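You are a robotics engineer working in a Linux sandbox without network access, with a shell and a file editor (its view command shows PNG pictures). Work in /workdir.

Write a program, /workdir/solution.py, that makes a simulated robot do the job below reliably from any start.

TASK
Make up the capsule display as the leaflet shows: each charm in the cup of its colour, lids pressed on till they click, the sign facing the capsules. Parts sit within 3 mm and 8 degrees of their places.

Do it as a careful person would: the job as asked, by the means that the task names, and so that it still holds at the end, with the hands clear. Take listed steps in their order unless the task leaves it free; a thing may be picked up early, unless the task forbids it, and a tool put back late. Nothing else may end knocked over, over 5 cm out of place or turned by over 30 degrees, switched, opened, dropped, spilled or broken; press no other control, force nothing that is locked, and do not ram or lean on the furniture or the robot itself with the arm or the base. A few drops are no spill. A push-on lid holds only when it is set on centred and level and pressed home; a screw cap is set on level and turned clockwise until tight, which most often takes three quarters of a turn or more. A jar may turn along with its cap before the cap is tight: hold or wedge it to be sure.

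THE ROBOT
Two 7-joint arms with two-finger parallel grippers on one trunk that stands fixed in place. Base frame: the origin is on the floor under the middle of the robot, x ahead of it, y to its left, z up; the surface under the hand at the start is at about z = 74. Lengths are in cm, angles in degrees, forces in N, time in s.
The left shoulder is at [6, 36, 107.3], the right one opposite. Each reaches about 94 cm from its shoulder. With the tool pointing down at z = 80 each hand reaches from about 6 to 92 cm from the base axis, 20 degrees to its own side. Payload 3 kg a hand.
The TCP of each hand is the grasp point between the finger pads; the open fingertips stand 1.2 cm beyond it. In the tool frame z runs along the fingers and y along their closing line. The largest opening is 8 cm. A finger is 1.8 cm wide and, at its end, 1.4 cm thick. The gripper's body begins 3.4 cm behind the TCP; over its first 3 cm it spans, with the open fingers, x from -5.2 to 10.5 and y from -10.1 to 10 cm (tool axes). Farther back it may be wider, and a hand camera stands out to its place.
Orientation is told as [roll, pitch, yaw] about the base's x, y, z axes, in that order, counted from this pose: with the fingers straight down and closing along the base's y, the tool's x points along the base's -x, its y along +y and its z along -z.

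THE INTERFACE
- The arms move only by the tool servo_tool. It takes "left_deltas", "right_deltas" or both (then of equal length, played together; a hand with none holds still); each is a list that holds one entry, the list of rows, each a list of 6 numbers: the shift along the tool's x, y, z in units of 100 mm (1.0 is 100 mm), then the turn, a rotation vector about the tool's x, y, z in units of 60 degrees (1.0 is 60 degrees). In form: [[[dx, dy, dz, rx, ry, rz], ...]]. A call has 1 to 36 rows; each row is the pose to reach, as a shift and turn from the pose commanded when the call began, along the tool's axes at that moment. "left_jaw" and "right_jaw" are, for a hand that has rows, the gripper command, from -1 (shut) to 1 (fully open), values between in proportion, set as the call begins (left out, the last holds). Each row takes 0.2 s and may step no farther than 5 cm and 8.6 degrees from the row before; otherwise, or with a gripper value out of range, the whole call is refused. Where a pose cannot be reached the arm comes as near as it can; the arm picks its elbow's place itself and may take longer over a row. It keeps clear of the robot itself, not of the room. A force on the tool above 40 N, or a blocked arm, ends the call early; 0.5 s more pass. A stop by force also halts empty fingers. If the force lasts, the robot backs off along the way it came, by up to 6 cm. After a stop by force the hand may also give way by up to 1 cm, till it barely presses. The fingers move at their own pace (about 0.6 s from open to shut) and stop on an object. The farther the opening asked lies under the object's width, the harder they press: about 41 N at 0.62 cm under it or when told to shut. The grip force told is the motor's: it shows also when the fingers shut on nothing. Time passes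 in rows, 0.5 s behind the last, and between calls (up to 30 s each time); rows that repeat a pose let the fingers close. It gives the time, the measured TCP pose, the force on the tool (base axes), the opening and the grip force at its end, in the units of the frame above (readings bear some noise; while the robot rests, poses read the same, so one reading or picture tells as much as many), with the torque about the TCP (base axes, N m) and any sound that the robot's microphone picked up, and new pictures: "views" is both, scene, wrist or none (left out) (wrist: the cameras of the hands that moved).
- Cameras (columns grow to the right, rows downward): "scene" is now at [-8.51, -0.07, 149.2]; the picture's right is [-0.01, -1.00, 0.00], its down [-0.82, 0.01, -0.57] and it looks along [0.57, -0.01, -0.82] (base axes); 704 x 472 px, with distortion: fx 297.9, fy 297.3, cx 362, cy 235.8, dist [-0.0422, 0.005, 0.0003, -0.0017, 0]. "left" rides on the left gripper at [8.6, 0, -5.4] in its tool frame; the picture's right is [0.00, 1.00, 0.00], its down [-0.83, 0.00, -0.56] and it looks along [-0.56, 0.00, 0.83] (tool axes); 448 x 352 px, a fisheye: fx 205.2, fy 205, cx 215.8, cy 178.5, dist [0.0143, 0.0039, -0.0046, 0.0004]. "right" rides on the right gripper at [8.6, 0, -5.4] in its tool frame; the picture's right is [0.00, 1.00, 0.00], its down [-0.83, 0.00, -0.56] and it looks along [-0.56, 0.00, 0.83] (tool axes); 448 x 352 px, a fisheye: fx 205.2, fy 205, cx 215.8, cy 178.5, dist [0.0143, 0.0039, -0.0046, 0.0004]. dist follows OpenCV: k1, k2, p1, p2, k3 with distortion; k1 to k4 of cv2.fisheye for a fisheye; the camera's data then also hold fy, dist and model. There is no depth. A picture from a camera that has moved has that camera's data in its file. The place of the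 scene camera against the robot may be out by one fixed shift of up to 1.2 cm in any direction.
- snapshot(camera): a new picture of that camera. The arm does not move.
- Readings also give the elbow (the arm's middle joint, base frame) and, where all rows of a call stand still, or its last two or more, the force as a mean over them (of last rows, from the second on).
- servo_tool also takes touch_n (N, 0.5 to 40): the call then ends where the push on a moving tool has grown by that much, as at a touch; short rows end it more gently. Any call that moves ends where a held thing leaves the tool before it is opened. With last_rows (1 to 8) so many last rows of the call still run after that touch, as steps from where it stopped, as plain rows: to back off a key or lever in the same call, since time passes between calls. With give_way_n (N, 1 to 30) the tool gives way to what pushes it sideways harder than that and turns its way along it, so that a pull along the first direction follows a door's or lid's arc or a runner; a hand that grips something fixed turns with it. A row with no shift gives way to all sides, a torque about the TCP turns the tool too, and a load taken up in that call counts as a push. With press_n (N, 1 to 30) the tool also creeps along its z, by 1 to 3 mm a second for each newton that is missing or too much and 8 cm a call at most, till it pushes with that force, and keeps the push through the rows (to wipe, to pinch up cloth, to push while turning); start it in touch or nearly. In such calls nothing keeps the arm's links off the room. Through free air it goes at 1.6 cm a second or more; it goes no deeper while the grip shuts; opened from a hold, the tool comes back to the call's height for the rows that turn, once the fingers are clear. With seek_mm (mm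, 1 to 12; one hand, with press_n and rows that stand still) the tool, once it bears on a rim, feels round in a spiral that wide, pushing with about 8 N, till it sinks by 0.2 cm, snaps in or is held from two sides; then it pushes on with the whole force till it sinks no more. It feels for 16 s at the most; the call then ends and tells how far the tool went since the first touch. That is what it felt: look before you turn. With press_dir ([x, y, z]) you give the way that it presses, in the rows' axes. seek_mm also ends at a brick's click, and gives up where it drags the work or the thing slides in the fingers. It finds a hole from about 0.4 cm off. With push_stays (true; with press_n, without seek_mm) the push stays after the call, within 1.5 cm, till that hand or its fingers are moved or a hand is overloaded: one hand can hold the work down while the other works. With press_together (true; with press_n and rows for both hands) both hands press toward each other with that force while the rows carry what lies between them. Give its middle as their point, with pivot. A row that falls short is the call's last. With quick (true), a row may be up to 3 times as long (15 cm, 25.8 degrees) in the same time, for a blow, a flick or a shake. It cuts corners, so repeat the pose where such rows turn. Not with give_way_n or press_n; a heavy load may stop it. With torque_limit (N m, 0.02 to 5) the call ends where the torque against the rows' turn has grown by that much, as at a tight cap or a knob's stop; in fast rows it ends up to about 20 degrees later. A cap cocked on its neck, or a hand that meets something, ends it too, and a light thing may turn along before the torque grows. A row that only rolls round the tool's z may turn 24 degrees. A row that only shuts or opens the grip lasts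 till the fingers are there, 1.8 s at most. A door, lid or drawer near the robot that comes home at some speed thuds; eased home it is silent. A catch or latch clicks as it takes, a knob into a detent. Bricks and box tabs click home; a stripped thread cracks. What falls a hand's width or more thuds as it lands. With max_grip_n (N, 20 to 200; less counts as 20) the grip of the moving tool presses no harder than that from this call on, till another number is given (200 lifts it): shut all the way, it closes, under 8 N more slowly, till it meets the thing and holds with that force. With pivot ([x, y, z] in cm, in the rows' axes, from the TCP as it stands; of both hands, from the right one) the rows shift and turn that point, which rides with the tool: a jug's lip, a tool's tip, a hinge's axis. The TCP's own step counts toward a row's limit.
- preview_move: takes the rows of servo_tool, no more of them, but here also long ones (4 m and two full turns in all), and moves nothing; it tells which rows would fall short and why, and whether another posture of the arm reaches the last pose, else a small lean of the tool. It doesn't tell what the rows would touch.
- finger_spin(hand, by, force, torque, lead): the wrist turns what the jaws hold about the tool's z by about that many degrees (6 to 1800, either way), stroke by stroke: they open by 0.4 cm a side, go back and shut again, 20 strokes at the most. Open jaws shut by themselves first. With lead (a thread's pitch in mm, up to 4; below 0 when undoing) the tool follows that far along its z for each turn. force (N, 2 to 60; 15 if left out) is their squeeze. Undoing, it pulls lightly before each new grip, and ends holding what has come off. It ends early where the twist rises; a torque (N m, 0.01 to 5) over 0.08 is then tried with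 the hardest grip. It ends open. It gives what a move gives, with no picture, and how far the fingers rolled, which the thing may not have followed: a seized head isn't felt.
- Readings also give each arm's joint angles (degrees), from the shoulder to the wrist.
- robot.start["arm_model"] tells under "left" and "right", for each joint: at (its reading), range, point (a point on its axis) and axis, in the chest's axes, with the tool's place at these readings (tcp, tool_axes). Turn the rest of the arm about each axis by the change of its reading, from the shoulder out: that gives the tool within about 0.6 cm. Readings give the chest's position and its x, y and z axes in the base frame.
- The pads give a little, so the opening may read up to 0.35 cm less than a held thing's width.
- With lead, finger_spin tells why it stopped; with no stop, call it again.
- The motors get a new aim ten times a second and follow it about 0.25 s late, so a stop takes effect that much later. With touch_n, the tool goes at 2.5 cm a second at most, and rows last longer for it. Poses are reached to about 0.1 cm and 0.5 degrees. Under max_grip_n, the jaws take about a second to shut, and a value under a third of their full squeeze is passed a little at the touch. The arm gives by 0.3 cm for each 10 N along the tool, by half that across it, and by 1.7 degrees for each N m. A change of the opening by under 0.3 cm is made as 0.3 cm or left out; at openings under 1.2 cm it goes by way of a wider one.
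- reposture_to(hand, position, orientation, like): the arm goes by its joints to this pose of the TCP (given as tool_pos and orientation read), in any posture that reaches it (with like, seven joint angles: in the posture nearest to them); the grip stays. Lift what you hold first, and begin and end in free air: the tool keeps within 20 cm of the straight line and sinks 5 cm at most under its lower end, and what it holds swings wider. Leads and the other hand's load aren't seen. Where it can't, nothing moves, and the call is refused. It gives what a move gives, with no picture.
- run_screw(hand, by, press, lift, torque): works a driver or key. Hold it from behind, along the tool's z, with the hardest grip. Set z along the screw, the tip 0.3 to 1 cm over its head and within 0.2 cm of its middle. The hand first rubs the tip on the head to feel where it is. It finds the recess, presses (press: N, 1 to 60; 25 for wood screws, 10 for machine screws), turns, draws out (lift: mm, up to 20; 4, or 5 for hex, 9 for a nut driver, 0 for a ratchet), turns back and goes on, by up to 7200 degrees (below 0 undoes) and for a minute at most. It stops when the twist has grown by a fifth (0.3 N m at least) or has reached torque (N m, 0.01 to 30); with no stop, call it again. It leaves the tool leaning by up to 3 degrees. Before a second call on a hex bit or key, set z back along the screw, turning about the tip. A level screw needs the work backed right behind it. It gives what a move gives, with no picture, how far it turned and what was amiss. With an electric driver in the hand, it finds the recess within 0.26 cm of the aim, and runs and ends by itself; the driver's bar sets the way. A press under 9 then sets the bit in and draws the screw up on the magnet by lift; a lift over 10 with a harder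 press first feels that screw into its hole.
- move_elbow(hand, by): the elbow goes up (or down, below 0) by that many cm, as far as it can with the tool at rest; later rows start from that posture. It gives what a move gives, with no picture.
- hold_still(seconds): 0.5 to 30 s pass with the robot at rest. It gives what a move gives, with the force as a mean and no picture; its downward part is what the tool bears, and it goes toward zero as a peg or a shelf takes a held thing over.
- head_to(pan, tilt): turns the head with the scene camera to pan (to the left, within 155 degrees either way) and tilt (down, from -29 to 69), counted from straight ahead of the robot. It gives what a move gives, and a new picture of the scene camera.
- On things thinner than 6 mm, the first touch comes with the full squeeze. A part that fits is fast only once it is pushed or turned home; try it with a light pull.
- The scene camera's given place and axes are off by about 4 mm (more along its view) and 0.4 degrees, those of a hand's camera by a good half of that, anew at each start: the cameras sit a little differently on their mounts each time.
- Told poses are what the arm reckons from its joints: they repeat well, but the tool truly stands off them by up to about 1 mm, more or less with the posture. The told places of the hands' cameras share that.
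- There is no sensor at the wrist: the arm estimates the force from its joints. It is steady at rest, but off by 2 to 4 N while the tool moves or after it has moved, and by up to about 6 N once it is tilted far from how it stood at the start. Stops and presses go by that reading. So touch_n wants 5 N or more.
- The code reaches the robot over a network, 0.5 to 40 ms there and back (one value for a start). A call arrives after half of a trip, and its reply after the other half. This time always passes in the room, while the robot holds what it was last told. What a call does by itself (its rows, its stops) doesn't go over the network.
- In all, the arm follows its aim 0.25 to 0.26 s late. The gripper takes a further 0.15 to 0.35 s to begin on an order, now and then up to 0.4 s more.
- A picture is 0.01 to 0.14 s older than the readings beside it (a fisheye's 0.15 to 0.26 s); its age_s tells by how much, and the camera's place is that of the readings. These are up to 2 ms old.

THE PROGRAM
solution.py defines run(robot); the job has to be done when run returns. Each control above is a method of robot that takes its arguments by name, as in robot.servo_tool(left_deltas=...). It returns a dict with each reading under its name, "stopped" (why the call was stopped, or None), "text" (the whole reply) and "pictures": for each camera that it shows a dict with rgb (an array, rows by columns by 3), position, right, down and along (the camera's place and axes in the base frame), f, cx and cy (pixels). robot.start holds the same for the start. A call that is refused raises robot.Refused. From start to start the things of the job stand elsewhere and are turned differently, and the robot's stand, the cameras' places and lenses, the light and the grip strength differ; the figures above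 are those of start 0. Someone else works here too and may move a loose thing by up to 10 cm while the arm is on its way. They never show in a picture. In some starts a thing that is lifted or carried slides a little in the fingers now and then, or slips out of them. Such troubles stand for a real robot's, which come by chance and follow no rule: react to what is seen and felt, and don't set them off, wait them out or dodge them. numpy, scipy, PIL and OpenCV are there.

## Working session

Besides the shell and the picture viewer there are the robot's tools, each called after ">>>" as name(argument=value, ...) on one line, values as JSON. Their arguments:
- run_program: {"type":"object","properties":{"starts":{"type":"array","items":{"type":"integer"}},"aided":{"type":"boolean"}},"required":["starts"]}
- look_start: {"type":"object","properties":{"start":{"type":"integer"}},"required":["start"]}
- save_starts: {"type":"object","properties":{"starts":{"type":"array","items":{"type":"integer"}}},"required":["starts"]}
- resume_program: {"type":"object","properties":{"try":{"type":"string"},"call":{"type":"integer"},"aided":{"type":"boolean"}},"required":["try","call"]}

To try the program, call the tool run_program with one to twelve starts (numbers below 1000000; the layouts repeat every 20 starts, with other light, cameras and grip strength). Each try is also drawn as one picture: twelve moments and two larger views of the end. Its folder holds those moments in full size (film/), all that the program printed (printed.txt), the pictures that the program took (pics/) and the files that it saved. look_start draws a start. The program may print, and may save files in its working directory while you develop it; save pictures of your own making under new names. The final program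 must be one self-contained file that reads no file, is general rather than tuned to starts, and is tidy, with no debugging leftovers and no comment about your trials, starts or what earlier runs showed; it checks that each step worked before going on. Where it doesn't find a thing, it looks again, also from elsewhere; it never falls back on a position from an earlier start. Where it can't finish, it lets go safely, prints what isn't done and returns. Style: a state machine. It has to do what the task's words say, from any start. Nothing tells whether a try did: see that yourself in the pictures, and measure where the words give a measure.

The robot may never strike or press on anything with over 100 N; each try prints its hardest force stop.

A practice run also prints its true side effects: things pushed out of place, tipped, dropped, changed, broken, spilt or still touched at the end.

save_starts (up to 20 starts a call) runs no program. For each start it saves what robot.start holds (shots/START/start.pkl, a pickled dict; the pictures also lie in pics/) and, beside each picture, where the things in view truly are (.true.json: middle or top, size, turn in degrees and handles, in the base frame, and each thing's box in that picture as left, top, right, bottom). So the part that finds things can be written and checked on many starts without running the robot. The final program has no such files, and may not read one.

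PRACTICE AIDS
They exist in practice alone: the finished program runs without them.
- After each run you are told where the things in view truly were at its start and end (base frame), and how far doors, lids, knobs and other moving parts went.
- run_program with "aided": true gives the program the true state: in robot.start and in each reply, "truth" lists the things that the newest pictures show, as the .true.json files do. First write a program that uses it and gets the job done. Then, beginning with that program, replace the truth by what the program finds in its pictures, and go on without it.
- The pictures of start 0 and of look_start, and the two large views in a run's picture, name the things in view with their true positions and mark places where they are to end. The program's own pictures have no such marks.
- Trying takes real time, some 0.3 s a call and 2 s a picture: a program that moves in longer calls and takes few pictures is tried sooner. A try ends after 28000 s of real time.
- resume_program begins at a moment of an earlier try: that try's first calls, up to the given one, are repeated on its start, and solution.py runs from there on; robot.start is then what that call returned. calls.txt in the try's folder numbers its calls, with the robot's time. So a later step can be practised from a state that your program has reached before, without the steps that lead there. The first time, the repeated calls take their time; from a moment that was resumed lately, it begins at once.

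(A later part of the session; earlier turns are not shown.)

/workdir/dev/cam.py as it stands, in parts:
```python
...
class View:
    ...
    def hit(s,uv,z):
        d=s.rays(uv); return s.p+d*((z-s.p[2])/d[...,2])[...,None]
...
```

>>> run_program(starts=[8])

```text
start 8: the program ran to its end; ended at 53 s after 51 calls; force stops 0; side effects: none; picture: runs/006_start8/film.png
truly, at the start (base frame, cm): capsule display block middle [50.3, 0.9, 75.2], turned -92.0 degrees; capsule cup middle [37.0, 20.0, 75.3], turned 158.0 degrees; heart charm middle [26.0, 10.3, 74.6], turned -34.0 degrees; capsule cup middle [27.9, 17.7, 75.3], turned -5.0 degrees; star charm middle [35.6, -5.8, 74.6], turned 118.0 degrees; capsule cup middle [27.0, -4.1, 75.3], turned 147.0 degrees; dice charm middle [40.9, -2.2, 74.8], turned 41.0 degrees; capsule cup middle [33.7, 6.8, 75.3], turned -134.0 degrees; bear charm middle [51.4, -16.7, 74.6], turned 42.0 degrees; capsule sign middle [56.9, -27.9, 78.8], turned -88.0 degrees; capsule lid middle [38.6, -12.3, 75.3], turned -15.0 degrees; capsule lid middle [35.2, -20.2, 75.3], turned 81.0 degrees; capsule lid middle [38.6, -28.2, 75.3], turned -104.0 degrees; capsule lid middle [60.7, -18.0, 75.3], turned -95.0 degrees; leaflet middle [74.8, 14.8, 87.3], turned -99.0 degrees; sign rest middle [56.9, -27.9, 75.1], turned -88.0 degrees
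truly, at the end (base frame, cm): capsule display block middle [50.3, 0.9, 75.2], turned -92.0 degrees; capsule cup middle [37.0, 20.0, 75.3], turned 158.0 degrees; heart charm middle [26.0, 10.3, 74.6], turned -34.0 degrees; capsule cup middle [27.9, 17.7, 75.3], turned -5.0 degrees; star charm middle [35.6, -5.8, 74.6], turned 118.0 degrees; capsule cup middle [27.0, -4.1, 75.3], turned 147.0 degrees; dice charm middle [40.9, -2.2, 74.8], turned 41.0 degrees; capsule cup middle [33.7, 6.8, 75.3], turned -134.0 degrees; bear charm middle [51.4, -16.7, 74.6], turned 42.0 degrees; capsule sign middle [56.9, -27.9, 78.8], turned -88.0 degrees; capsule lid middle [38.6, -12.3, 75.3], turned -15.0 degrees; capsule lid middle [35.2, -20.2, 75.3], turned 81.0 degrees; capsule lid middle [38.6, -28.2, 75.3], turned -104.0 degrees; capsule lid middle [60.7, -18.0, 75.3], turned -95.0 degrees; letter bead middle [39.9, 55.4, 75.6], turned -95.0 degrees; flower bead middle [39.9, 50.8, 75.4], turned -90.0 degrees
: the arm is stretched; short by 2.4 cm and 0.0 degrees; no clear posture reaches the last pose from here; it does with the tool turned by [21.0, -21.0, 0.0] degrees about the base axes)
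78 10 85.4 right hand would fall short: row 1 (row 1: the arm is stretched; short by 5.8 cm and 0.0 degrees; no clear posture reaches the last pose from here)
50 30 79.3 every row is in reach
50 34 82.7 right hand would fall short: row 1 (row 1: the arm is stretched; short by 3.2 cm and 0.0 degrees; no clear posture reaches the last pose from here)
35 42 83.2 right hand would fall short: row 1 (row 1: the arm is stretched; short by 4.1 cm and 0.0 degrees; no clear posture reaches the last pose from here)
82 -20 77.7 every row is in reach
86 -20 81.6 right hand would fall short: row 1 (row 1: the arm is stretched; short by 2.1 cm and 0.0 degrees; no clear posture reaches the last pose from here; it does with the tool turned by [0.0, -30.0, 0.0] degrees about the base axes)
25 0 40.7 every row is in reach
22 -30 17.1 right hand would fall short: row 1 (row 1: the arm would meet the robot's body; short by 3.3 cm and 0.0 degrees; no clear posture reaches the last pose from here; it does with the tool turned by [-21.0, 21.0, 0.0] degrees about the base axes)
{'stopped': None, 'text': "right hand would fall short: row 1 (row 1: the arm would meet the robot's body; short by 3.3 cm and 0.0 degrees; no clear posture reaches the last pose from here; it does with the tool turned by [-21.0, 21.0, 0.0] degrees about the base axes)", 'right hand would fall short': "row 1 (row 1: the arm would meet the robot's body; short by 3.3 cm and 0.0 degrees; no clear posture reaches the last pose from here; it does with the tool turned by [-21.0, 21.0, 0.0] degrees about the base axes)", 'pictures': {}}
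60 [0.0, 0.0, 60.0] [8.0, 6.0, 30.2, 137.1, -4.9, 37.8, -18.1] [15.7, -30.41, 138.0]
120 [0.1, 0.1, 119.9] [4.3, 6.3, 33.9, 137.0, -5.8, 38.0, -77.3] [15.9, -30.59, 138.0]
180 [0.0, -0.2, -179.8] [0.0, 6.6, 38.2, 137.0, -6.3, 38.2, -137.1] [16.1, -30.88, 137.89]
215 [0.0, 0.0, -144.8] [-2.7, 6.6, 40.9, 137.2, -7.1, 37.9, -171.6] [16.09, -31.12, 137.99]
120 [0.1, -0.1, 119.3] [5.3, 6.1, 33.0, 137.1, -5.3, 38.0, -77.1] [15.81, -30.6, 137.99]
0 [-0.2, -0.3, 0.4] [13.9, 5.5, 24.4, 137.2, -4.2, 37.7, 41.2] [15.4, -30.2, 137.99]
-60 [0.0, 0.1, -60.1] [17.7, 5.4, 20.6, 137.2, -2.9, 37.8, 100.7] [15.31, -30.01, 138.01]
-85 [0.1, 0.3, -84.8] [78.3, 6.5, -39.5, 137.3, 7.1, 37.6, 118.2] [13.09, -27.4, 138.0]
```

```bash
cd /workdir; head -32 runs/006_start8/printed.txt | cut -c1-110
```

```text
 t 4.1 [35.08, 54.92, 104.98] [0.0, 0.0, 0.0] F [1.0, -0.8, -1.0] w 7.99 0.1 stop None
[-4.2, -39.3, -27.4, 154.7, -19.2, 62.7, -17.0] [-8.58, 38.71, 136.39]
 t 6.2 [35.01, -55.06, 105.03] [0.1, -0.2, 0.1] F [0.0, -0.8, -1.1] w 7.99 0.1 stop None
arrive t 9.8 [44.95, -5.0, 89.82] [-0.1, 0.1, 0.1] F [-0.4, -1.5, 0.3] w 7.99 0.2 stop None
hold t 10.7 [44.96, -5.01, 89.84] [0.0, 0.0, 0.0] F [-0.6, -1.5, 0.3] w 7.99 0.1 stop None
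hold t 11.7 [44.97, -5.01, 89.84] [0.0, 0.0, 0.0] F [-0.5, -1.5, 0.3] w 7.99 0.1 stop None
hold t 12.6 [44.97, -5.01, 89.84] [0.0, 0.0, 0.0] F [-0.5, -1.6, 0.3] w 7.99 0.1 stop None
y+0.02 t 13.3 [44.97, -5.01, 89.84] [0.0, 0.0, 0.0] F [-0.6, -1.5, 0.3] w 7.99 0.1 stop None
y+0.02 t 14.0 [44.97, -5.02, 89.84] [0.0, 0.0, 0.0] F [-0.6, -1.5, 0.3] w 7.99 0.1 stop None
y+0.02 t 14.8 [44.98, -4.9, 89.85] [0.0, 0.0, 0.0] F [-0.6, -1.8, 0.0] w 7.99 0.0 stop None
y+0.05 t 15.5 [44.98, -4.91, 89.85] [0.0, 0.0, 0.0] F [-0.7, -1.8, -0.1] w 7.99 0.0 stop None
y+0.05 t 16.2 [44.99, -4.82, 89.83] [0.0, 0.0, 0.0] F [-0.7, -1.9, -0.3] w 7.99 0.1 stop None
y-0.05 t 16.9 [44.97, -4.91, 89.84] [0.0, 0.0, 0.0] F [-0.8, -1.4, 0.0] w 7.99 0.0 stop None
y-0.05 t 17.6 [44.98, -4.9, 89.85] [0.0, 0.0, 0.0] F [-0.8, -1.5, 0.0] w 7.99 0.2 stop None
y-0.02 t 18.4 [44.97, -4.9, 89.85] [0.0, 0.0, 0.0] F [-0.9, -1.4, 0.1] w 7.99 0.1 stop None
y-0.02 t 19.1 [44.97, -5.03, 89.84] [0.0, 0.0, 0.0] F [-0.9, -1.5, 0.0] w 7.99 0.1 stop None
y-0.02 t 19.8 [44.97, -5.02, 89.85] [0.0, 0.0, 0.0] F [-0.9, -1.5, 0.0] w 7.99 0.1 stop None
x-0.02 t 20.6 [44.97, -5.02, 89.84] [0.0, 0.0, 0.0] F [-0.9, -1.5, 0.1] w 7.99 0.1 stop None
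x-0.02 t 21.3 [44.97, -5.02, 89.85] [0.0, 0.0, 0.0] F [-0.9, -1.5, 0.1] w 7.99 0.1 stop None
x-0.05 t 22.0 [44.86, -5.02, 89.84] [0.0, 0.0, 0.0] F [-1.0, -1.5, 0.3] w 7.99 0.0 stop None
x+0.05 t 22.7 [44.98, -5.01, 89.82] [0.0, 0.0, 0.0] F [-1.1, -1.3, 0.7] w 7.99 0.1 stop None
x+0.02 t 23.4 [44.97, -5.01, 89.83] [0.0, 0.0, 0.0] F [-1.1, -1.4, 0.7] w 7.99 0.1 stop None
x+0.02 t 24.2 [44.98, -5.01, 89.83] [0.0, 0.0, 0.0] F [-1.1, -1.4, 0.6] w 7.99 0.0 stop None
yaw-0.20 t 24.9 [44.98, -5.01, 89.83] [0.0, 0.0, 0.0] F [-1.1, -1.4, 0.6] w 7.99 0.1 stop None
yaw-0.20 t 25.6 [44.97, -5.01, 89.83] [0.0, 0.0, -0.5] F [-1.2, -1.6, 0.4] w 7.99 0.1 stop None
yaw-0.20 t 26.3 [44.97, -5.01, 89.83] [0.0, 0.0, -0.5] F [-1.2, -1.5, 0.5] w 7.99 0.0 stop None
yaw+0.20 t 27.1 [44.97, -5.01, 89.83] [0.0, 0.0, -0.5] F [-1.2, -1.4, 0.4] w 7.99 0.2 stop None
yaw+0.20 t 27.8 [44.97, -5.01, 89.83] [0.0, 0.0, -0.5] F [-1.2, -1.4, 0.4] w 7.99 0.1 stop None
yaw+0.20 t 28.5 [44.97, -5.01, 89.83] [0.0, 0.0, 0.1] F [-1.3, -1.4, 0.4] w 7.99 0.1 stop None
down3 t 29.8 [44.93, -5.05, 86.84] [-0.1, 0.1, 0.0] F [-0.8, -0.2, 0.9] w 7.99 0.1 stop None
up3 t 31.2 [45.02, -4.95, 89.86] [0.0, 0.1, 0.0] F [0.4, -0.7, 0.9] w 7.99 0.1 stop None
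down3 t 32.5 [44.91, -5.02, 86.87] [-0.1, 0.2, -0.1] F [0.4, -0.2, 0.3] w 7.99 0.1 stop None
```

```bash
cd /workdir; python3 -c "
import pickle,cv2
log=pickle.load(open('runs/006_start8/log.pkl','rb'))
cv2.imwrite('v/a.png',log[0]['pic']['rgb'][...,::-1])"
```

```text
(no output)
```

View /workdir/v/a.png

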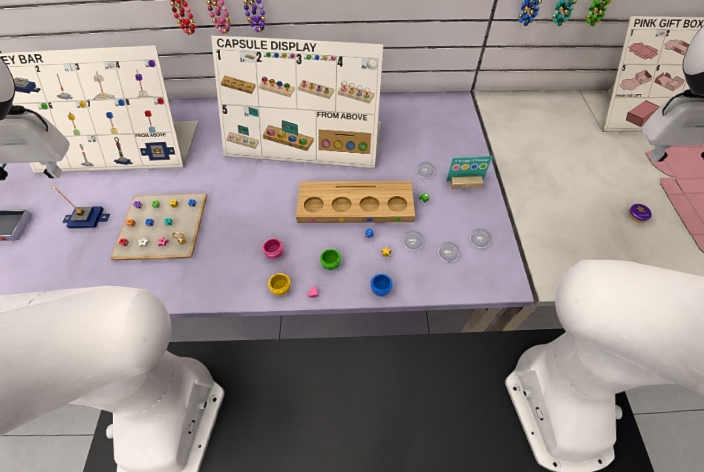

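```bash
cd /workdir; python3 -c "
import sys; sys.path.insert(0,'dev')
from cam import *; import pickle
log=pickle.load(open('runs/006_start8/log.pkl','rb'))
v=View(log[0]['pic'])
print(v.hit(np.array([[212,37],[383,44]]),100.5), v.hit(np.array([[223,155],[376,168]]),74.0))
print('tray',v.hit(np.array([[111,260],[193,257],[208,194],[133,196]]),74.8))
print('keybar',v.hit(np.array([[183,166]]),74.0), 'table',v.hit(np.array([[535,303],[170,315],[472,92],[180,97]]),74.0))
"
mkdir -p src; cat > src/a_head.py <<'E'
"""Make up the capsule display as its leaflet shows: cups, charms, lids, sign.

Lengths are in cm and angles in degrees, in the robot's base frame unless said otherwise.
"""
import math
from dataclasses import dataclass, field

import cv2
import numpy as np
from scipy import ndimage
from scipy.optimize import least_squares
from scipy.spatial.transform import Rotation

# ---------------------------------------------------------------------------- the kit
TABLE_Z = 74.0
COLOURS = ("pink", "yellow", "blue", "green")   # the leaflet's order, along the block's x

# The block's x runs along the row of wells, its y from the wells to the sign's slot.
BLOCK_HALF = (14.2, 5.6)
BLOCK_Z = TABLE_Z + 2.5
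WELL_R, WELL_PITCH, WELL_Y, WELL_Z = 2.42, 6.8, -1.8, TABLE_Z + 1.4
SLOT_HALF, SLOT_Y = (5.12, 0.19), 3.8

CUP_R, CUP_H = 2.35, 2.7
LID_R, LID_H = 2.4, 2.6
SIGN_HALF, SIGN_H = (5.0, 0.15), 8.5
REST_HALF, REST_H, REST_SEAT = (4.0, 2.5), 2.2, 0.6
LEAFLET_H, LEAFLET_DEPTH, LEAFLET_RISE = 26.5, 19.5, 2.2

# ---------------------------------------------------------------------------- the robot
HANDS = ("left", "right")
TOOL_DOWN = np.diag([-1.0, 1.0, -1.0])
TIP = 1.2                      # the fingertips beyond the TCP
REACH = (23.0, 78.0)           # level distance from a shoulder that a hand pointing down works at
E
cat > src/b_geom.py <<'E'


# ---------------------------------------------------------------------------- geometry
def wrap(angle):
    return (angle + 180.0) % 360.0 - 180.0


def heading(angle):
    a = np.radians(angle)
    return np.stack([np.cos(a), np.sin(a)], -1)


def turned(xy, angle):
    """Plane points turned about the origin."""
    xy = np.asarray(xy, float)
    c, s = np.cos(np.radians(angle)), np.sin(np.radians(angle))
    return np.stack([c * xy[..., 0] - s * xy[..., 1], s * xy[..., 0] + c * xy[..., 1]], -1)


def raised(xy, z):
    """Plane points given a height."""
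    xy = np.asarray(xy, float)
    return np.concatenate([xy, np.broadcast_to(np.asarray(z, float)[..., None], xy.shape[:-1] + (1,))], -1)


def spin(vector):
    return Rotation.from_rotvec(vector, degrees=True).as_matrix()


def tool_axes(yaw, pitch=0.0):
    """The axes of a hand that points down, turned by yaw and leant about its closing line."""
    return spin([0, 0, yaw]) @ spin([0, pitch, 0]) @ TOOL_DOWN


def circle(radius, count):
    return radius * heading(np.arange(count) * 360.0 / count)


def grid(xs, ys, z):
    return np.array([(x, y, z) for x in xs for y in ys], float)
E
cat > src/c_view.py <<'E'


# ---------------------------------------------------------------------------- cameras
class View:
    """A picture together with the lens and the place of the camera that took it."""

    def __init__(self, picture, tool=None):
        self.rgb = picture["rgb"]
        self.size = np.array(self.rgb.shape[1::-1])
        self.focal = np.array([picture["f"], picture.get("fy", picture["f"])], float)
        self.centre = np.array([picture["cx"], picture["cy"]], float)
        self.dist = np.array(picture.get("dist", np.zeros(5)), float)
        self.fisheye = picture.get("model") == "fisheye"
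        self.tool = tool
        told = np.column_stack([picture["right"], picture["down"], picture["along"]])
        self.told = np.array(picture["position"], float), Rotation.from_matrix(told).as_matrix()
        self.pos, self.axes = self.told

    def remount(self, error):
        """Apply the camera's mounting error: a shift and a turn in its own axes."""
        self.pos = self.told[0] + self.told[1] @ error[:3]
        self.axes = self.told[1] @ spin(error[3:])
        return self

    def project(self, points):
        q = (np.asarray(points, float) - self.pos) @ self.axes
        x, y, z, k = q[..., 0], q[..., 1], q[..., 2], self.dist
        if self.fisheye:
            r = np.hypot(x, y) + 1e-9
            t = np.arctan2(r, z)
            scale = t * np.polyval([k[3], k[2], k[1], k[0], 1], np.minimum(t, 1.6) ** 2) / r
            return np.stack([x * scale, y * scale], -1) * self.focal + self.centre
        x, y = x / np.maximum(z, 1e-3), y / np.maximum(z, 1e-3)
        r2 = np.minimum(x * x + y * y, 4.0)
        scale = np.polyval([k[4], k[1], k[0], 1], r2)
        return np.stack([x * scale + 2 * k[2] * x * y + k[3] * (r2 + 2 * x * x),
                         y * scale + k[2] * (r2 + 2 * y * y) + 2 * k[3] * x * y], -1) * self.focal + self.centre

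    def rays(self, pixels):
        m, k = (np.asarray(pixels, float) - self.centre) / self.focal, self.dist
        if self.fisheye:
            r = np.linalg.norm(m, axis=-1, keepdims=True) + 1e-9
            t = r
            for _ in range(5):
                t = r / np.polyval([k[3], k[2], k[1], k[0], 1], t * t)
            q = np.concatenate([m * np.sin(t) / r, np.cos(t)], -1)
        else:
            q = raised(cv2.undistortPoints(m.reshape(-1, 1, 2), np.eye(3), k).reshape(m.shape), 1.0)
            q /= np.linalg.norm(q, axis=-1, keepdims=True)
        return q @ self.axes.T

    def on_level(self, pixels, z):
        """Where the rays through these pixels meet the level plane at z."""
        rays = self.rays(pixels)
        reach = (z - self.pos[2]) / np.minimum(rays[..., 2:], -1e-3)
        return (self.pos + rays * reach)[..., :2]
E
```

```text
[[ 84.18271788  33.59980547 100.5       ]
 [ 79.17535125  -8.14215632 100.5       ]] [[70.47646954 36.31858864 74.        ]
 [63.94089367 -6.40970074 74.        ]]
tray [[36.39711202 56.11988801 74.8       ]
 [36.6306237  37.0982855  74.8       ]
 [55.50315819 37.31974257 74.8       ]
 [55.57344542 56.8524343  74.8       ]]
keybar [[66.61921845 46.72174309 74.        ]] table [[ 23.07485867 -38.68290331  74.        ]
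 [ 22.87902191  39.37243763  74.        ]
 [ 97.19801733 -39.61609027  74.        ]
 [ 97.84818583  55.15355155  74.        ]]
```

```bash
cd /workdir; sed -i 's/26.5, 19.5, 2.2/26.5, 19.5, 2.0/' src/a_head.py
cat > src/f_arm.py <<'E'


# ---------------------------------------------------------------------------- the arms
class Arm:
    """One arm: its readings, the pose it was last told to take, and moves in the base frame."""

    def __init__(self, robot, side, readings):
        self.robot, self.side, self.readings = robot, side, readings
        model = robot.start["arm_model"][side]
        chest = np.array(readings["chest position"], float)
        self.shoulder = (chest + np.array(model["point"][0]) @ np.array(readings["chest axes"]))[:2]
        self.handed = -np.sign(model["axis"][-1][2])
        self.wrist_range = np.sort(-self.handed * np.array(model["range"][-1], float))
        self.aim = self.pos, self.axes
        self.mount = np.zeros(6)
        self.calibrated = False

    def reading(self, name):
        return self.readings[f"{self.side}_{name}"]

    @property
    def pos(self):
        return np.array(self.reading("tool_pos"), float)

    @property
    def axes(self):
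        return Rotation.from_euler("xyz", self.reading("orientation"), degrees=True).as_matrix() @ TOOL_DOWN

    @property
    def width(self):
        return float(self.reading("grip_width"))

    @property
    def yaw(self):
        """The yaw aimed at, counted on past a half turn as the wrist joint has it."""
        closing = self.aim[1][:, 1]
        yaw = math.degrees(math.atan2(-closing[0], closing[1]))
        by_joint = self.bearing(self.pos[:2]) - self.handed * self.reading("joint angles")[-1]
        return float(by_joint + wrap(yaw - by_joint))

    def bearing(self, xy):
        d = np.asarray(xy) - self.shoulder
        return np.degrees(np.arctan2(d[..., 1], d[..., 0]))

    def reaches(self, xy, spare=0.0):
        r = np.linalg.norm(np.asarray(xy) - self.shoulder, axis=-1)
        return (r >= REACH[0] + spare) & (r <= REACH[1] - spare)

    def turns_to(self, xy, yaw, spare=10.0):
        twist = yaw - self.bearing(xy)
        return (twist >= self.wrist_range[0] + spare) & (twist <= self.wrist_range[1] - spare)

    def follow(self, poses, step=4.5, turn=8.0, hold=0, width=None, **options):
        """Go through the poses (place, axes) on straight lines; tell why it stopped, if it did."""
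        rows, (pos, axes) = [], self.aim
        for goal, goal_axes in poses:
            shift = np.asarray(goal, float) - pos
            twist = Rotation.from_matrix(goal_axes @ axes.T).as_rotvec(degrees=True)
            count = max(1, math.ceil(max(np.linalg.norm(shift) / step, np.linalg.norm(twist) / turn) - 1e-6))
            rows += [(pos + shift * k / count, spin(twist * k / count) @ axes) for k in range(1, count + 1)]
            pos, axes = rows[-1]
        rows += rows[-1:] * hold
        if width is not None:
            options[f"{self.side}_jaw"] = float(np.clip(width / 4.0 - 1.0, -1.0, 1.0))
        for first in range(0, len(rows), 36):
            stopped = self._play(rows[first:first + 36], options)
            if stopped:
                return stopped
        return None

    def _play(self, rows, options):
        pos, axes = self.aim
        deltas = [[*(axes.T @ (p - pos) / 10.0), *(Rotation.from_matrix(axes.T @ a).as_rotvec(degrees=True) / 60.0)]
                  for p, a in rows]
        reply = self.robot.servo_tool(**{f"{self.side}_deltas": [np.array(deltas).tolist()]}, **options)
        self.readings.update(reply)
        self.aim = rows[-1]
        astray = (np.linalg.norm(self.aim[0] - self.pos) > 0.5
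                  or Rotation.from_matrix(self.aim[1].T @ self.axes).magnitude() > math.radians(2))
        if reply["stopped"] or astray:
            self.aim = self.pos, self.axes
        return reply["stopped"]

    def go(self, pos, axes=None, **options):
        return self.follow([(pos, self.aim[1] if axes is None else axes)], **options)

    def shift(self, by, **options):
        return self.go(self.aim[0] + by, **options)

    def stay(self, rows, **options):
        return self.follow([self.aim], hold=rows - 1, **options)

    def look(self):
        picture = self.robot.snapshot(camera=self.side)["pictures"][self.side]
        return View(picture, (self.pos, self.axes, self.width)).remount(self.mount)
E
cat > src/e_room.py <<'E'


# ---------------------------------------------------------------------------- clearance
@dataclass
class Prism:
    """An upright obstacle: a rectangle with rounded corners; with a rise, a ramp up along its y."""
    xy: np.ndarray
    top: float
    yaw: float = 0.0
    half: tuple = (0.0, 0.0)
    radius: float = 0.0
    rise: float = 0.0

    def distance(self, xy):
        beyond = np.abs(turned(np.asarray(xy) - self.xy, -self.yaw)) - self.half
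        return np.linalg.norm(np.maximum(beyond, 0), axis=-1) - self.radius

    def height(self, xy, margin):
        top = self.top
        if self.rise:
            into = turned(xy - self.xy, -self.yaw)[..., 1] + self.half[1] + margin
            top = np.minimum(top, TABLE_Z + self.rise * into)
        return np.where(self.distance(xy) <= margin, top, TABLE_Z)


class Relief:
    """The height of the table and of what stands on it, everything widened by a margin."""
    CELL, CORNER, SHAPE = 0.2, np.array([0.0, -90.0]), np.array([600, 900])

    def __init__(self, prisms, margin):
        self.map = np.full(self.SHAPE, TABLE_Z, np.float32)
        for prism in prisms:
            span = np.hypot(*prism.half) + prism.radius + margin + self.CELL
            (i0, j0), (i1, j1) = self._cell(prism.xy - span), self._cell(prism.xy + span)
            xy = np.moveaxis(np.mgrid[i0:i1, j0:j1], 0, -1) * self.CELL + self.CORNER
            self.map[i0:i1, j0:j1] = np.maximum(self.map[i0:i1, j0:j1], prism.height(xy, margin))

    def _cell(self, xy):
        return np.clip(np.rint((xy - self.CORNER) / self.CELL).astype(int), 0, self.SHAPE - 1)

    def at(self, xy):
        cell = self._cell(np.asarray(xy, float))
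        return self.map[cell[..., 0], cell[..., 1]]

    def lowest(self, shape, xy, yaw):
        """The lowest TCP height at which a hand of this shape, pointing down, stays clear."""
        xy, yaw = np.asarray(xy, float), np.asarray(yaw, float)
        ground = self.at(xy[..., None, :] + turned(shape[:, :2] * (-1, 1), yaw[..., None]))
        return (ground + shape[:, 2]).max(-1)


def hand_shape(width):
    """Points, in tool axes, on the side of the hand that faces the table."""
    half, across = width / 2, (-0.9, -0.3, 0.3, 0.9)
    finger = np.vstack([grid(across, half + np.array([0.0, 0.45, 0.9, 1.4]), TIP),
                        grid(across, [half + 1.8], -0.9), grid(across, [half + 2.2], -1.5),
                        grid((-1.1, 0.0, 1.1), [half + 2.6], -2.0)])
    body = grid(np.linspace(-2.2, 2.2, 6), np.linspace(-10.2, 10.2, 24), -3.4)
    plug = grid(np.linspace(-5.2, -3.0, 4), np.linspace(-1.8, 1.8, 5), -4.1)
    camera = grid(np.linspace(3.0, 11.0, 10), np.linspace(-1.8, 1.8, 5), -4.4)
    return np.vstack([finger, finger * (1, -1, 1), body, plug, camera, raised(circle(6.0, 16), -9.5)])
E
cat > dev/rec.py <<'E'


# ---- dev only: record calls
import pickle as _pickle, time as _time
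class Recorder:
    def __init__(s, robot):
        s._r=robot; s.start=robot.start; s.Refused=robot.Refused; s.log=[]; s.calls=[]; s.tag=''; s.state=dict(robot.start); s.truth=robot.start.get('truth')
    def __getattr__(s,name):
        f=getattr(s._r,name)
        def call(**kw):
            rep=f(**kw)
            s.state.update(rep); s.truth=rep.get('truth',s.truth)
            s.calls.append((name,kw,rep))
            for cam,pic in rep.get('pictures',{}).items():
                s.log.append(dict(tag=s.tag,cam=cam,pic=pic,call=len(s.calls),truth=rep.get('truth'),state={k:v for k,v in s.state.items() if k not in('pictures','arm_model','truth')}))
            return rep
        return call
    def save(s):
        _pickle.dump(s.log,open('log.pkl','wb'))
        _pickle.dump((s.start,[(n,k,{a:b for a,b in r.items() if a!='pictures'}) for n,k,r in s.calls]),open('calls.pkl','wb'))
def truth_prisms(T,skip=None):
    P=[]
    for t in T:
        if t is skip: continue
        xy=np.array(t['centre'][:2]); top=t['foot_top_z'][1]; n=t['name']
        if 'block' in n: P.append(Prism(xy,top,t['yaw'],BLOCK_HALF))
        elif n=='capsule sign': P+= [Prism(xy,top,t['yaw'],SIGN_HALF),Prism(xy,TABLE_Z+REST_H,t['yaw'],REST_HALF)]
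        elif n=='leaflet': P.append(Prism(xy,top,t['yaw'],(21,9.65),rise=LEAFLET_RISE))
        elif 'cup' in n or 'lid' in n: P.append(Prism(xy,top,radius=2.4))
        elif 'charm' in n: P.append(Prism(xy,top,radius=1.4))
    return P
E
cat > dev/e5.py <<'E'
def run(robot):
    r=Recorder(robot); rd=dict(robot.start)
    arms={h:Arm(r,h,rd) for h in HANDS}
    def park(a):
        s=1 if a.side=='left' else -1
        fly(a,np.array([40,52*s]),0,104)
    def fly(a,xy,yaw,z,**k):
        p0,y0=a.aim[0],a.yaw
        n=max(2,int(max(np.linalg.norm(xy-p0[:2])/4,abs(yaw-y0)/7.5))+1)
        t=np.linspace(0,1,n+1); P=p0[:2]+t[:,None]*(xy-p0[:2]); Y=y0+t*(yaw-y0)
        Z=np.maximum(np.maximum(p0[2]+t*(z-p0[2]),86),ndimage.maximum_filter1d(rel.lowest(hand_shape(8),P,Y),3)+1)
        s=a.follow([(np.r_[P[i],Z[i]],tool_axes(Y[i])) for i in range(n+1)]+[(np.r_[xy,z],tool_axes(yaw))],hold=1,**k)
        if s: print('STOP',s)
    rel=Relief([],1)
    for a in arms.values(): park(a)
    r.tag='scene'; r.snapshot(camera='scene'); T=r.truth
    print([t['name'] for t in T if t['name']=='leaflet'])
    blk=[t for t in T if 'block' in t['name']][0]; B=np.array(blk['centre'][:2])
    if not any(t['name']=='leaflet' for t in T): T=T+[dict(name='leaflet',centre=[B[0]+20,B[1],0],yaw=-90,foot_top_z=[74,100.5])]
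    rel=Relief(truth_prisms(T),1.5)
    for a in arms.values():
        s=1 if a.side=='left' else -1
        for k,(dx,dy) in enumerate(((-4,22*s),(-6,0))):
            fly(a,B+(dx,dy),0,104); r.tag='high'; a.look()
        for yaw in (0,-90*s,-170*s,60*s):
            xy=B+6*heading(yaw)
            while not a.reaches(xy): xy=xy+(a.shoulder-xy)/80
            z=max(84,rel.lowest(hand_shape(8),xy,yaw)+1)
            fly(a,xy,yaw,z); r.tag='block'; a.look()
        a.stay(6,width=0); r.tag='shut'; a.look(); a.stay(5,width=8)
        for t in T:
            n=t['name']; xy=np.array(t['centre'][:2])
            if not any(w in n for w in('cup','lid','charm','capsule sign')): continue
            if (xy[1]>B[1]-3)!=(s>0): continue
            best=None
            for yaw in (np.arange(-200,200,10) if 'sign' not in n else [t['yaw']+180,t['yaw'],t['yaw']+360]):
                c=xy+8.6*heading(yaw)*('sign' not in n)
                if not(a.reaches(c) and a.turns_to(c,yaw) and a.turns_to(xy,yaw)): continue
                z1=max(80,rel.lowest(hand_shape(8),c,yaw)+.7); z2=max(79.5,rel.lowest(hand_shape(8),xy,yaw)+.7)
                cost=z1+z2+abs(yaw-a.yaw)/100
                if best is None or cost<best[0]: best=(cost,yaw,c,z1,z2)
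            if best is None: print('no view',n); continue
            _,yaw,c,z1,z2=best
            if 'sign' in n:
                fly(a,xy+5*heading(yaw-90),yaw-90,88); r.tag='signface'; a.look()
                fly(a,xy,yaw,86); r.tag='signedge'; a.look(); continue
            fly(a,c,yaw,z1); r.tag='nadir '+n; a.look(); r.log[-1]['thing']=t
            fly(a,xy,yaw,z2); r.tag='pre '+n; a.look(); r.log[-1]['thing']=t
        park(a)
    r.save()
E
cat src/a_head.py src/b_geom.py src/c_view.py src/e_room.py src/f_arm.py dev/rec.py dev/e5.py > solution.py
```

```text
(no output)
```

>>> run_program(starts=[25], aided=true)

```text
start 25: the program ran to its end; ended at 141 s after 87 calls; force stops 0; side effects: none; picture: runs/007_start25/film.png
truly, at the start (base frame, cm): capsule display block middle [54.5, -4.2, 75.2], turned -89.0 degrees; capsule cup middle [62.7, 28.8, 75.3], turned -171.0 degrees; heart charm middle [43.1, -6.3, 74.6], turned 41.0 degrees; capsule cup middle [64.9, -11.1, 75.3], turned -161.0 degrees; star charm middle [43.8, -0.7, 74.6], turned -70.0 degrees; capsule cup middle [46.7, 17.6, 75.3], turned 36.0 degrees; dice charm middle [52.2, -30.8, 74.8], turned 89.0 degrees; capsule cup middle [41.0, 6.0, 75.3], turned 45.0 degrees; bear charm middle [36.7, 25.2, 74.6], turned 51.0 degrees; capsule sign middle [63.0, -32.5, 78.8], turned -62.0 degrees; capsule lid middle [33.9, -12.1, 75.3], turned 66.0 degrees; capsule lid middle [33.9, -33.1, 75.3], turned -35.0 degrees; capsule lid middle [58.0, -22.5, 75.3], turned 0.0 degrees; capsule lid middle [41.3, -20.6, 75.3], turned -92.0 degrees; leaflet middle [83.1, -9.4, 87.3], turned -82.0 degrees; sign rest middle [63.0, -32.5, 75.1], turned -62.0 degrees
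truly, at the end (base frame, cm): capsule display block middle [54.5, -4.2, 75.2], turned -89.0 degrees; capsule cup middle [62.7, 28.8, 75.3], turned -171.0 degrees; heart charm middle [43.1, -6.3, 74.6], turned 41.0 degrees; capsule cup middle [64.9, -11.1, 75.3], turned -161.0 degrees; star charm middle [43.8, -0.7, 74.6], turned -70.0 degrees; capsule cup middle [46.7, 17.6, 75.3], turned 36.0 degrees; dice charm middle [52.2, -30.8, 74.8], turned 89.0 degrees; capsule cup middle [41.0, 6.0, 75.3], turned 45.0 degrees; bear charm middle [36.7, 25.2, 74.6], turned 51.0 degrees; capsule sign middle [63.0, -32.5, 78.8], turned -62.0 degrees; capsule lid middle [33.9, -12.1, 75.3], turned 66.0 degrees; capsule lid middle [33.9, -33.1, 75.3], turned -35.0 degrees; capsule lid middle [58.0, -22.5, 75.3], turned 0.0 degrees; capsule lid middle [41.3, -20.6, 75.3], turned -92.0 degrees; letter bead middle [44.9, 50.4, 75.6], turned -95.0 degrees; flower bead middle [44.9, 45.8, 75.4], turned -90.0 degrees
[]
```

>>> run_program(starts=[9,18,36,51,43,64], aided=true)

```text
start 9: the program ran to its end; ended at 144 s after 87 calls; force stops 0; side effects: none; picture: runs/008_start9/film.png
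truly, at the start (base frame, cm): capsule display block middle [49.5, 6.0, 75.2], turned -90.0 degrees; capsule cup middle [41.3, 34.3, 75.3], turned 167.0 degrees; heart charm middle [27.9, 5.1, 74.6], turned 4.0 degrees; capsule cup middle [36.1, 13.3, 75.3], turned 99.0 degrees; star charm middle [61.5, 8.2, 74.6], turned 176.0 degrees; capsule cup middle [37.9, 21.5, 75.3], turned -94.0 degrees; dice charm middle [28.2, 14.5, 74.8], turned 107.0 degrees; capsule cup middle [45.8, 25.7, 75.3], turned -18.0 degrees; bear charm middle [27.0, 21.7, 74.6], turned 9.0 degrees; capsule sign middle [46.9, -19.2, 78.8], turned -70.0 degrees; capsule lid middle [28.3, -14.1, 75.3], turned -152.0 degrees; capsule lid middle [59.9, -12.5, 75.3], turned -90.0 degrees; capsule lid middle [36.1, 2.8, 75.3], turned -37.0 degrees; capsule lid middle [36.6, -28.1, 75.3], turned 163.0 degrees; cracked bead middle [51.1, 46.6, 75.6], turned -95.0 degrees; bead loop middle [89.9, 38.5, 104.1], turned -91.0 degrees
truly, at the end (base frame, cm): capsule display block middle [49.5, 6.0, 75.2], turned -90.0 degrees; heart charm middle [27.9, 5.1, 74.6], turned 4.0 degrees; capsule cup middle [36.1, 13.3, 75.3], turned 99.0 degrees; star charm middle [61.5, 8.2, 74.6], turned 176.0 degrees; capsule cup middle [37.9, 21.5, 75.3], turned -94.0 degrees; dice charm middle [28.2, 14.5, 74.8], turned 107.0 degrees; capsule cup middle [45.8, 25.7, 75.3], turned -18.0 degrees; bear charm middle [27.0, 21.7, 74.6], turned 9.0 degrees; capsule sign middle [46.9, -19.2, 78.8], turned -70.0 degrees; capsule lid middle [28.3, -14.1, 75.3], turned -152.0 degrees; capsule lid middle [59.9, -12.5, 75.3], turned -90.0 degrees; capsule lid middle [36.1, 2.8, 75.3], turned -37.0 degrees; capsule lid middle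 [36.6, -28.1, 75.3], turned 163.0 degrees; charm tin middle [44.5, -65.0, 74.8], turned -90.0 degrees; screw-on key ring middle [39.9, 46.5, 77.0], turned -90.0 degrees; star bead middle [40.0, 51.2, 75.4], turned -90.0 degrees
[]

start 18: the program ran to its end; ended at 146 s after 87 calls; force stops 0; side effects: none; picture: runs/008_start18/film.png
truly, at the start (base frame, cm): capsule display block middle [64.3, -12.7, 75.2], turned -22.0 degrees; capsule cup middle [56.9, 16.1, 75.3], turned -3.0 degrees; heart charm middle [75.4, -26.8, 74.6], turned -159.0 degrees; capsule cup middle [50.4, 32.8, 75.3], turned 73.0 degrees; star charm middle [51.2, 16.1, 74.6], turned -116.0 degrees; capsule cup middle [49.4, 8.3, 75.3], turned 128.0 degrees; dice charm middle [50.5, 1.9, 74.8], turned -111.0 degrees; capsule cup middle [63.7, 5.1, 75.3], turned -131.0 degrees; bear charm middle [69.8, 12.1, 74.6], turned -95.0 degrees; capsule sign middle [74.8, -34.6, 78.8], turned -54.0 degrees; capsule lid middle [49.4, -39.3, 75.3], turned -81.0 degrees; capsule lid middle [64.0, -30.2, 75.3], turned 121.0 degrees; capsule lid middle [55.8, -30.2, 75.3], turned -139.0 degrees; capsule lid middle [47.7, -31.4, 75.3], turned -163.0 degrees; screw-on key ring middle [59.9, 31.5, 77.0], turned -90.0 degrees; star bead middle [60.0, 36.2, 75.4], turned -90.0 degrees
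truly, at the end (base frame, cm): capsule display block middle [64.3, -12.7, 75.2], turned -22.0 degrees; capsule cup middle [62.7, 21.1, 75.3], turned -8.0 degrees; heart charm middle [75.4, -26.8, 74.6], turned -159.0 degrees; capsule cup middle [50.4, 32.8, 75.3], turned 73.0 degrees; star charm middle [51.2, 16.1, 74.6], turned -116.0 degrees; capsule cup middle [49.4, 8.3, 75.3], turned 128.0 degrees; dice charm middle [50.5, 1.9, 74.8], turned -111.0 degrees; capsule cup middle [63.7, 5.1, 75.3], turned -131.0 degrees; bear charm middle [69.8, 12.1, 74.6], turned -95.0 degrees; capsule sign middle [74.8, -34.6, 78.8], turned -54.0 degrees; capsule lid middle [49.4, -39.3, 75.3], turned -81.0 degrees; capsule lid middle [64.0, -30.2, 75.3], turned 121.0 degrees; capsule lid middle [55.8, -30.2, 75.3], turned -139.0 degrees; capsule lid middle [47.7, -31.4, 75.3], turned -163.0 degrees; letter bead middle [59.9, 45.4, 75.6], turned -95.0 degrees; flower bead middle [59.9, 40.8, 75.4], turned -90.0 degrees
[]

start 36: the program ran to its end; ended at 132 s after 87 calls; force stops 0; side effects: none; picture: runs/008_start36/film.png
truly, at the start (base frame, cm): capsule display block middle [56.7, 12.5, 75.2], turned 89.0 degrees; capsule cup middle [31.7, 17.3, 75.3], turned 0.0 degrees; heart charm middle [40.9, 18.2, 74.6], turned 2.0 degrees; capsule cup middle [34.2, 25.6, 75.3], turned 96.0 degrees; star charm middle [52.7, -6.7, 74.6], turned 101.0 degrees; capsule cup middle [34.9, -8.6, 75.3], turned -172.0 degrees; dice charm middle [64.1, -14.9, 74.8], turned 145.0 degrees; capsule cup middle [33.8, 42.1, 75.3], turned -112.0 degrees; bear charm middle [42.7, 38.0, 74.6], turned -151.0 degrees; capsule sign middle [57.1, -17.2, 78.8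], turned -73.0 degrees; capsule lid middle [40.1, 6.9, 75.3], turned 119.0 degrees; capsule lid middle [33.1, -25.1, 75.3], turned 54.0 degrees; capsule lid middle [41.9, -16.3, 75.3], turned -81.0 degrees; capsule lid middle [44.5, -4.0, 75.3], turned 73.0 degrees; bead cluster keyring middle [94.9, -40.0, 104.3], turned -96.0 degrees; sign rest middle [57.1, -17.2, 75.1], turned -73.0 degrees
truly, at the end (base frame, cm): capsule display block middle [56.7, 12.5, 75.2], turned 89.0 degrees; capsule cup middle [31.7, 17.3, 75.3], turned 0.0 degrees; heart charm middle [40.9, 18.2, 74.6], turned 2.0 degrees; capsule cup middle [34.2, 25.6, 75.3], turned 96.0 degrees; star charm middle [52.7, -6.7, 74.6], turned 101.0 degrees; capsule cup middle [34.9, -8.6, 75.3], turned -172.0 degrees; capsule cup middle [33.8, 42.1, 75.3], turned -112.0 degrees; bear charm middle [42.7, 38.0, 74.6], turned -151.0 degrees; capsule sign middle [57.1, -17.2, 78.8], turned -73.0 degrees; capsule lid middle [40.1, 6.9, 75.3], turned 119.0 degrees; capsule lid middle [33.1, -25.1, 75.3], turned 54.0 degrees; capsule lid middle [41.9, -16.3, 75.3], turned -81.0 degrees; capsule lid middle [44.5, -4.0, 75.3], turned 73.0 degrees; screw-on key ring middle [44.9, 46.5, 77.0], turned -90.0 degrees; star bead middle [45.0, 51.2, 75.4], turned -90.0 degrees; flower bead middle [44.9, 55.8, 75.4], turned -90.0 degrees
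[]

start 51: the program ran to its end; ended at 132 s after 87 calls; force stops 0; side effects: none; picture: runs/008_start51/film.png
truly, at the start (base frame, cm): capsule display block middle [54.4, 11.0, 75.2], turned 90.0 degrees; capsule cup middle [49.2, 33.3, 75.3], turned -85.0 degrees; heart charm middle [42.5, 6.2, 74.6], turned -43.0 degrees; capsule cup middle [35.5, 5.4, 75.3], turned -86.0 degrees; star charm middle [30.8, -9.5, 74.6], turned 114.0 degrees; capsule cup middle [31.7, 12.8, 75.3], turned 126.0 degrees; dice charm middle [42.0, -1.2, 74.8], turned -76.0 degrees; capsule cup middle [39.8, 23.9, 75.3], turned -113.0 degrees; bear charm middle [33.1, 41.0, 74.6], turned 82.0 degrees; capsule sign middle [48.4, -18.3, 78.8], turned -85.0 degrees; capsule lid middle [28.6, -23.5, 75.3], turned 121.0 degrees; capsule lid middle [66.2, -25.3, 75.3], turned -96.0 degrees; capsule lid middle [38.3, -12.2, 75.3], turned 158.0 degrees; capsule lid middle [37.1, -24.4, 75.3], turned 59.0 degrees; leaflet middle [74.8, 11.5, 87.3], turned -86.0 degrees; cracked bead middle [51.1, 46.6, 75.6], turned -95.0 degrees
truly, at the end (base frame, cm): capsule display block middle [54.4, 11.0, 75.2], turned 90.0 degrees; capsule cup middle [49.2, 33.3, 75.3], turned -85.0 degrees; heart charm middle [42.5, 6.2, 74.6], turned -43.0 degrees; capsule cup middle [35.5, 5.4, 75.3], turned -86.0 degrees; star charm middle [30.8, -9.5, 74.6], turned 114.0 degrees; capsule cup middle [31.7, 12.8, 75.3], turned 126.0 degrees; dice charm middle [42.0, -1.2, 74.8], turned -76.0 degrees; capsule cup middle [39.8, 23.9, 75.3], turned -113.0 degrees; bear charm middle [33.1, 41.0, 74.6], turned 82.0 degrees; capsule sign middle [48.4, -18.3, 78.8], turned -85.0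 degrees; capsule lid middle [28.6, -23.5, 75.3], turned 121.0 degrees; capsule lid middle [66.2, -25.3, 75.3], turned -96.0 degrees; capsule lid middle [38.3, -12.2, 75.3], turned 158.0 degrees; capsule lid middle [37.1, -24.4, 75.3], turned 59.0 degrees; screw-on key ring middle [39.9, 46.5, 77.0], turned -90.0 degrees; star bead middle [40.0, 51.2, 75.4], turned -90.0 degrees
[]

start 43: the program ran to its end; ended at 135 s after 87 calls; force stops 0; side effects: none; picture: runs/008_start43/film.png
truly, at the start (base frame, cm): capsule display block middle [69.3, -6.4, 75.2], turned -77.0 degrees; capsule cup middle [48.4, 0.6, 75.3], turned 46.0 degrees; heart charm middle [43.3, 14.0, 74.6], turned 48.0 degrees; capsule cup middle [45.1, 31.4, 75.3], turned -172.0 degrees; star charm middle [50.2, 16.0, 74.6], turned -34.0 degrees; capsule cup middle [56.9, 18.2, 75.3], turned 106.0 degrees; dice charm middle [41.7, -36.6, 74.8], turned 162.0 degrees; capsule cup middle [61.1, 26.2, 75.3], turned 15.0 degrees; bear charm middle [50.1, -19.9, 74.6], turned -167.0 degrees; capsule sign middle [70.7, -30.3, 78.8], turned -74.0 degrees; capsule lid middle [50.0, -25.8, 75.3], turned 16.0 degrees; capsule lid middle [47.3, -35.8, 75.3], turned 163.0 degrees; capsule lid middle [55.4, -13.5, 75.3], turned -76.0 degrees; capsule lid middle [60.3, -31.3, 75.3], turned 41.0 degrees; sign rest middle [70.7, -30.3, 75.1], turned -74.0 degrees
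truly, at the end (base frame, cm): capsule display block middle [69.3, -6.4, 75.2], turned -77.0 degrees; capsule cup middle [48.4, 0.6, 75.3], turned 46.0 degrees; heart charm middle [43.3, 14.0, 74.6], turned 48.0 degrees; capsule cup middle [45.1, 31.4, 75.3], turned -172.0 degrees; star charm middle [50.2, 16.0, 74.6], turned -34.0 degrees; capsule cup middle [56.9, 18.2, 75.3], turned 106.0 degrees; dice charm middle [41.7, -36.6, 74.8], turned 162.0 degrees; capsule cup middle [61.1, 26.2, 75.3], turned 15.0 degrees; bear charm middle [50.1, -19.9, 74.6], turned -167.0 degrees; capsule sign middle [70.7, -30.3, 78.8], turned -74.0 degrees; capsule lid middle [50.0, -25.8, 75.3], turned 16.0 degrees; capsule lid middle [47.3, -35.8, 75.3], turned 163.0 degrees; capsule lid middle [55.4, -13.5, 75.3], turned -76.0 degrees; capsule lid middle [60.3, -31.3, 75.3], turned 41.0 degrees; letter bead middle [54.9, 50.4, 75.6], turned -95.0 degrees; flower bead middle [54.9, 45.8, 75.4], turned -90.0 degrees
[]

start 64: the program ran to its end; ended at 143 s after 87 calls; force stops 0; side effects: none; picture: runs/008_start64/film.png
truly, at the start (base frame, cm): capsule display block middle [49.5, 1.0, 75.2], turned -90.0 degrees; capsule cup middle [36.1, 25.3, 75.3], turned -170.0 degrees; heart charm middle [46.9, 18.5, 74.6], turned 83.0 degrees; capsule cup middle [32.1, 15.8, 75.3], turned -152.0 degrees; star charm middle [58.4, -12.7, 74.6], turned -135.0 degrees; capsule cup middle [35.2, 34.7, 75.3], turned -86.0 degrees; dice charm middle [51.9, -16.5, 74.8], turned -151.0 degrees; capsule cup middle [46.2, 28.8, 75.3], turned -139.0 degrees; bear charm middle [52.6, 21.2, 74.6], turned 14.0 degrees; capsule sign middle [54.6, -24.4, 78.8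], turned -85.0 degrees; capsule lid middle [33.5, -6.0, 75.3], turned -14.0 degrees; capsule lid middle [34.8, -18.5, 75.3], turned -158.0 degrees; capsule lid middle [35.2, -28.6, 75.3], turned -113.0 degrees; capsule lid middle [55.4, -34.9, 75.3], turned -174.0 degrees; sign rest middle [54.6, -24.4, 75.1], turned -85.0 degrees; bead loop middle [89.9, 24.5, 104.1], turned -86.0 degrees
truly, at the end (base frame, cm): capsule display block middle [49.5, 1.0, 75.2], turned -90.0 degrees; capsule cup middle [36.1, 25.3, 75.3], turned -170.0 degrees; heart charm middle [46.9, 18.5, 74.6], turned 83.0 degrees; capsule cup middle [32.1, 15.8, 75.3], turned -152.0 degrees; star charm middle [58.4, -12.7, 74.6], turned -135.0 degrees; capsule cup middle [35.2, 34.7, 75.3], turned -86.0 degrees; dice charm middle [51.9, -16.5, 74.8], turned -151.0 degrees; capsule cup middle [46.2, 28.8, 75.3], turned -139.0 degrees; bear charm middle [52.6, 21.2, 74.6], turned 14.0 degrees; capsule sign middle [54.6, -24.4, 78.8], turned -85.0 degrees; capsule lid middle [33.5, -6.0, 75.3], turned -14.0 degrees; capsule lid middle [34.8, -18.5, 75.3], turned -158.0 degrees; capsule lid middle [35.2, -28.6, 75.3], turned -113.0 degrees; capsule lid middle [55.4, -34.9, 75.3], turned -174.0 degrees; star bead middle [40.0, 46.2, 75.4], turned -90.0 degrees; spare bead middle [45.5, 46.2, 75.6], turned -86.0 degrees
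[]
```

```bash
cd /workdir; ls runs
```

```text
002_start1
003_start0
004_start0
005_start0
006_start8
007_start25
008_start18
008_start36
008_start43
008_start51
008_start64
008_start9
```

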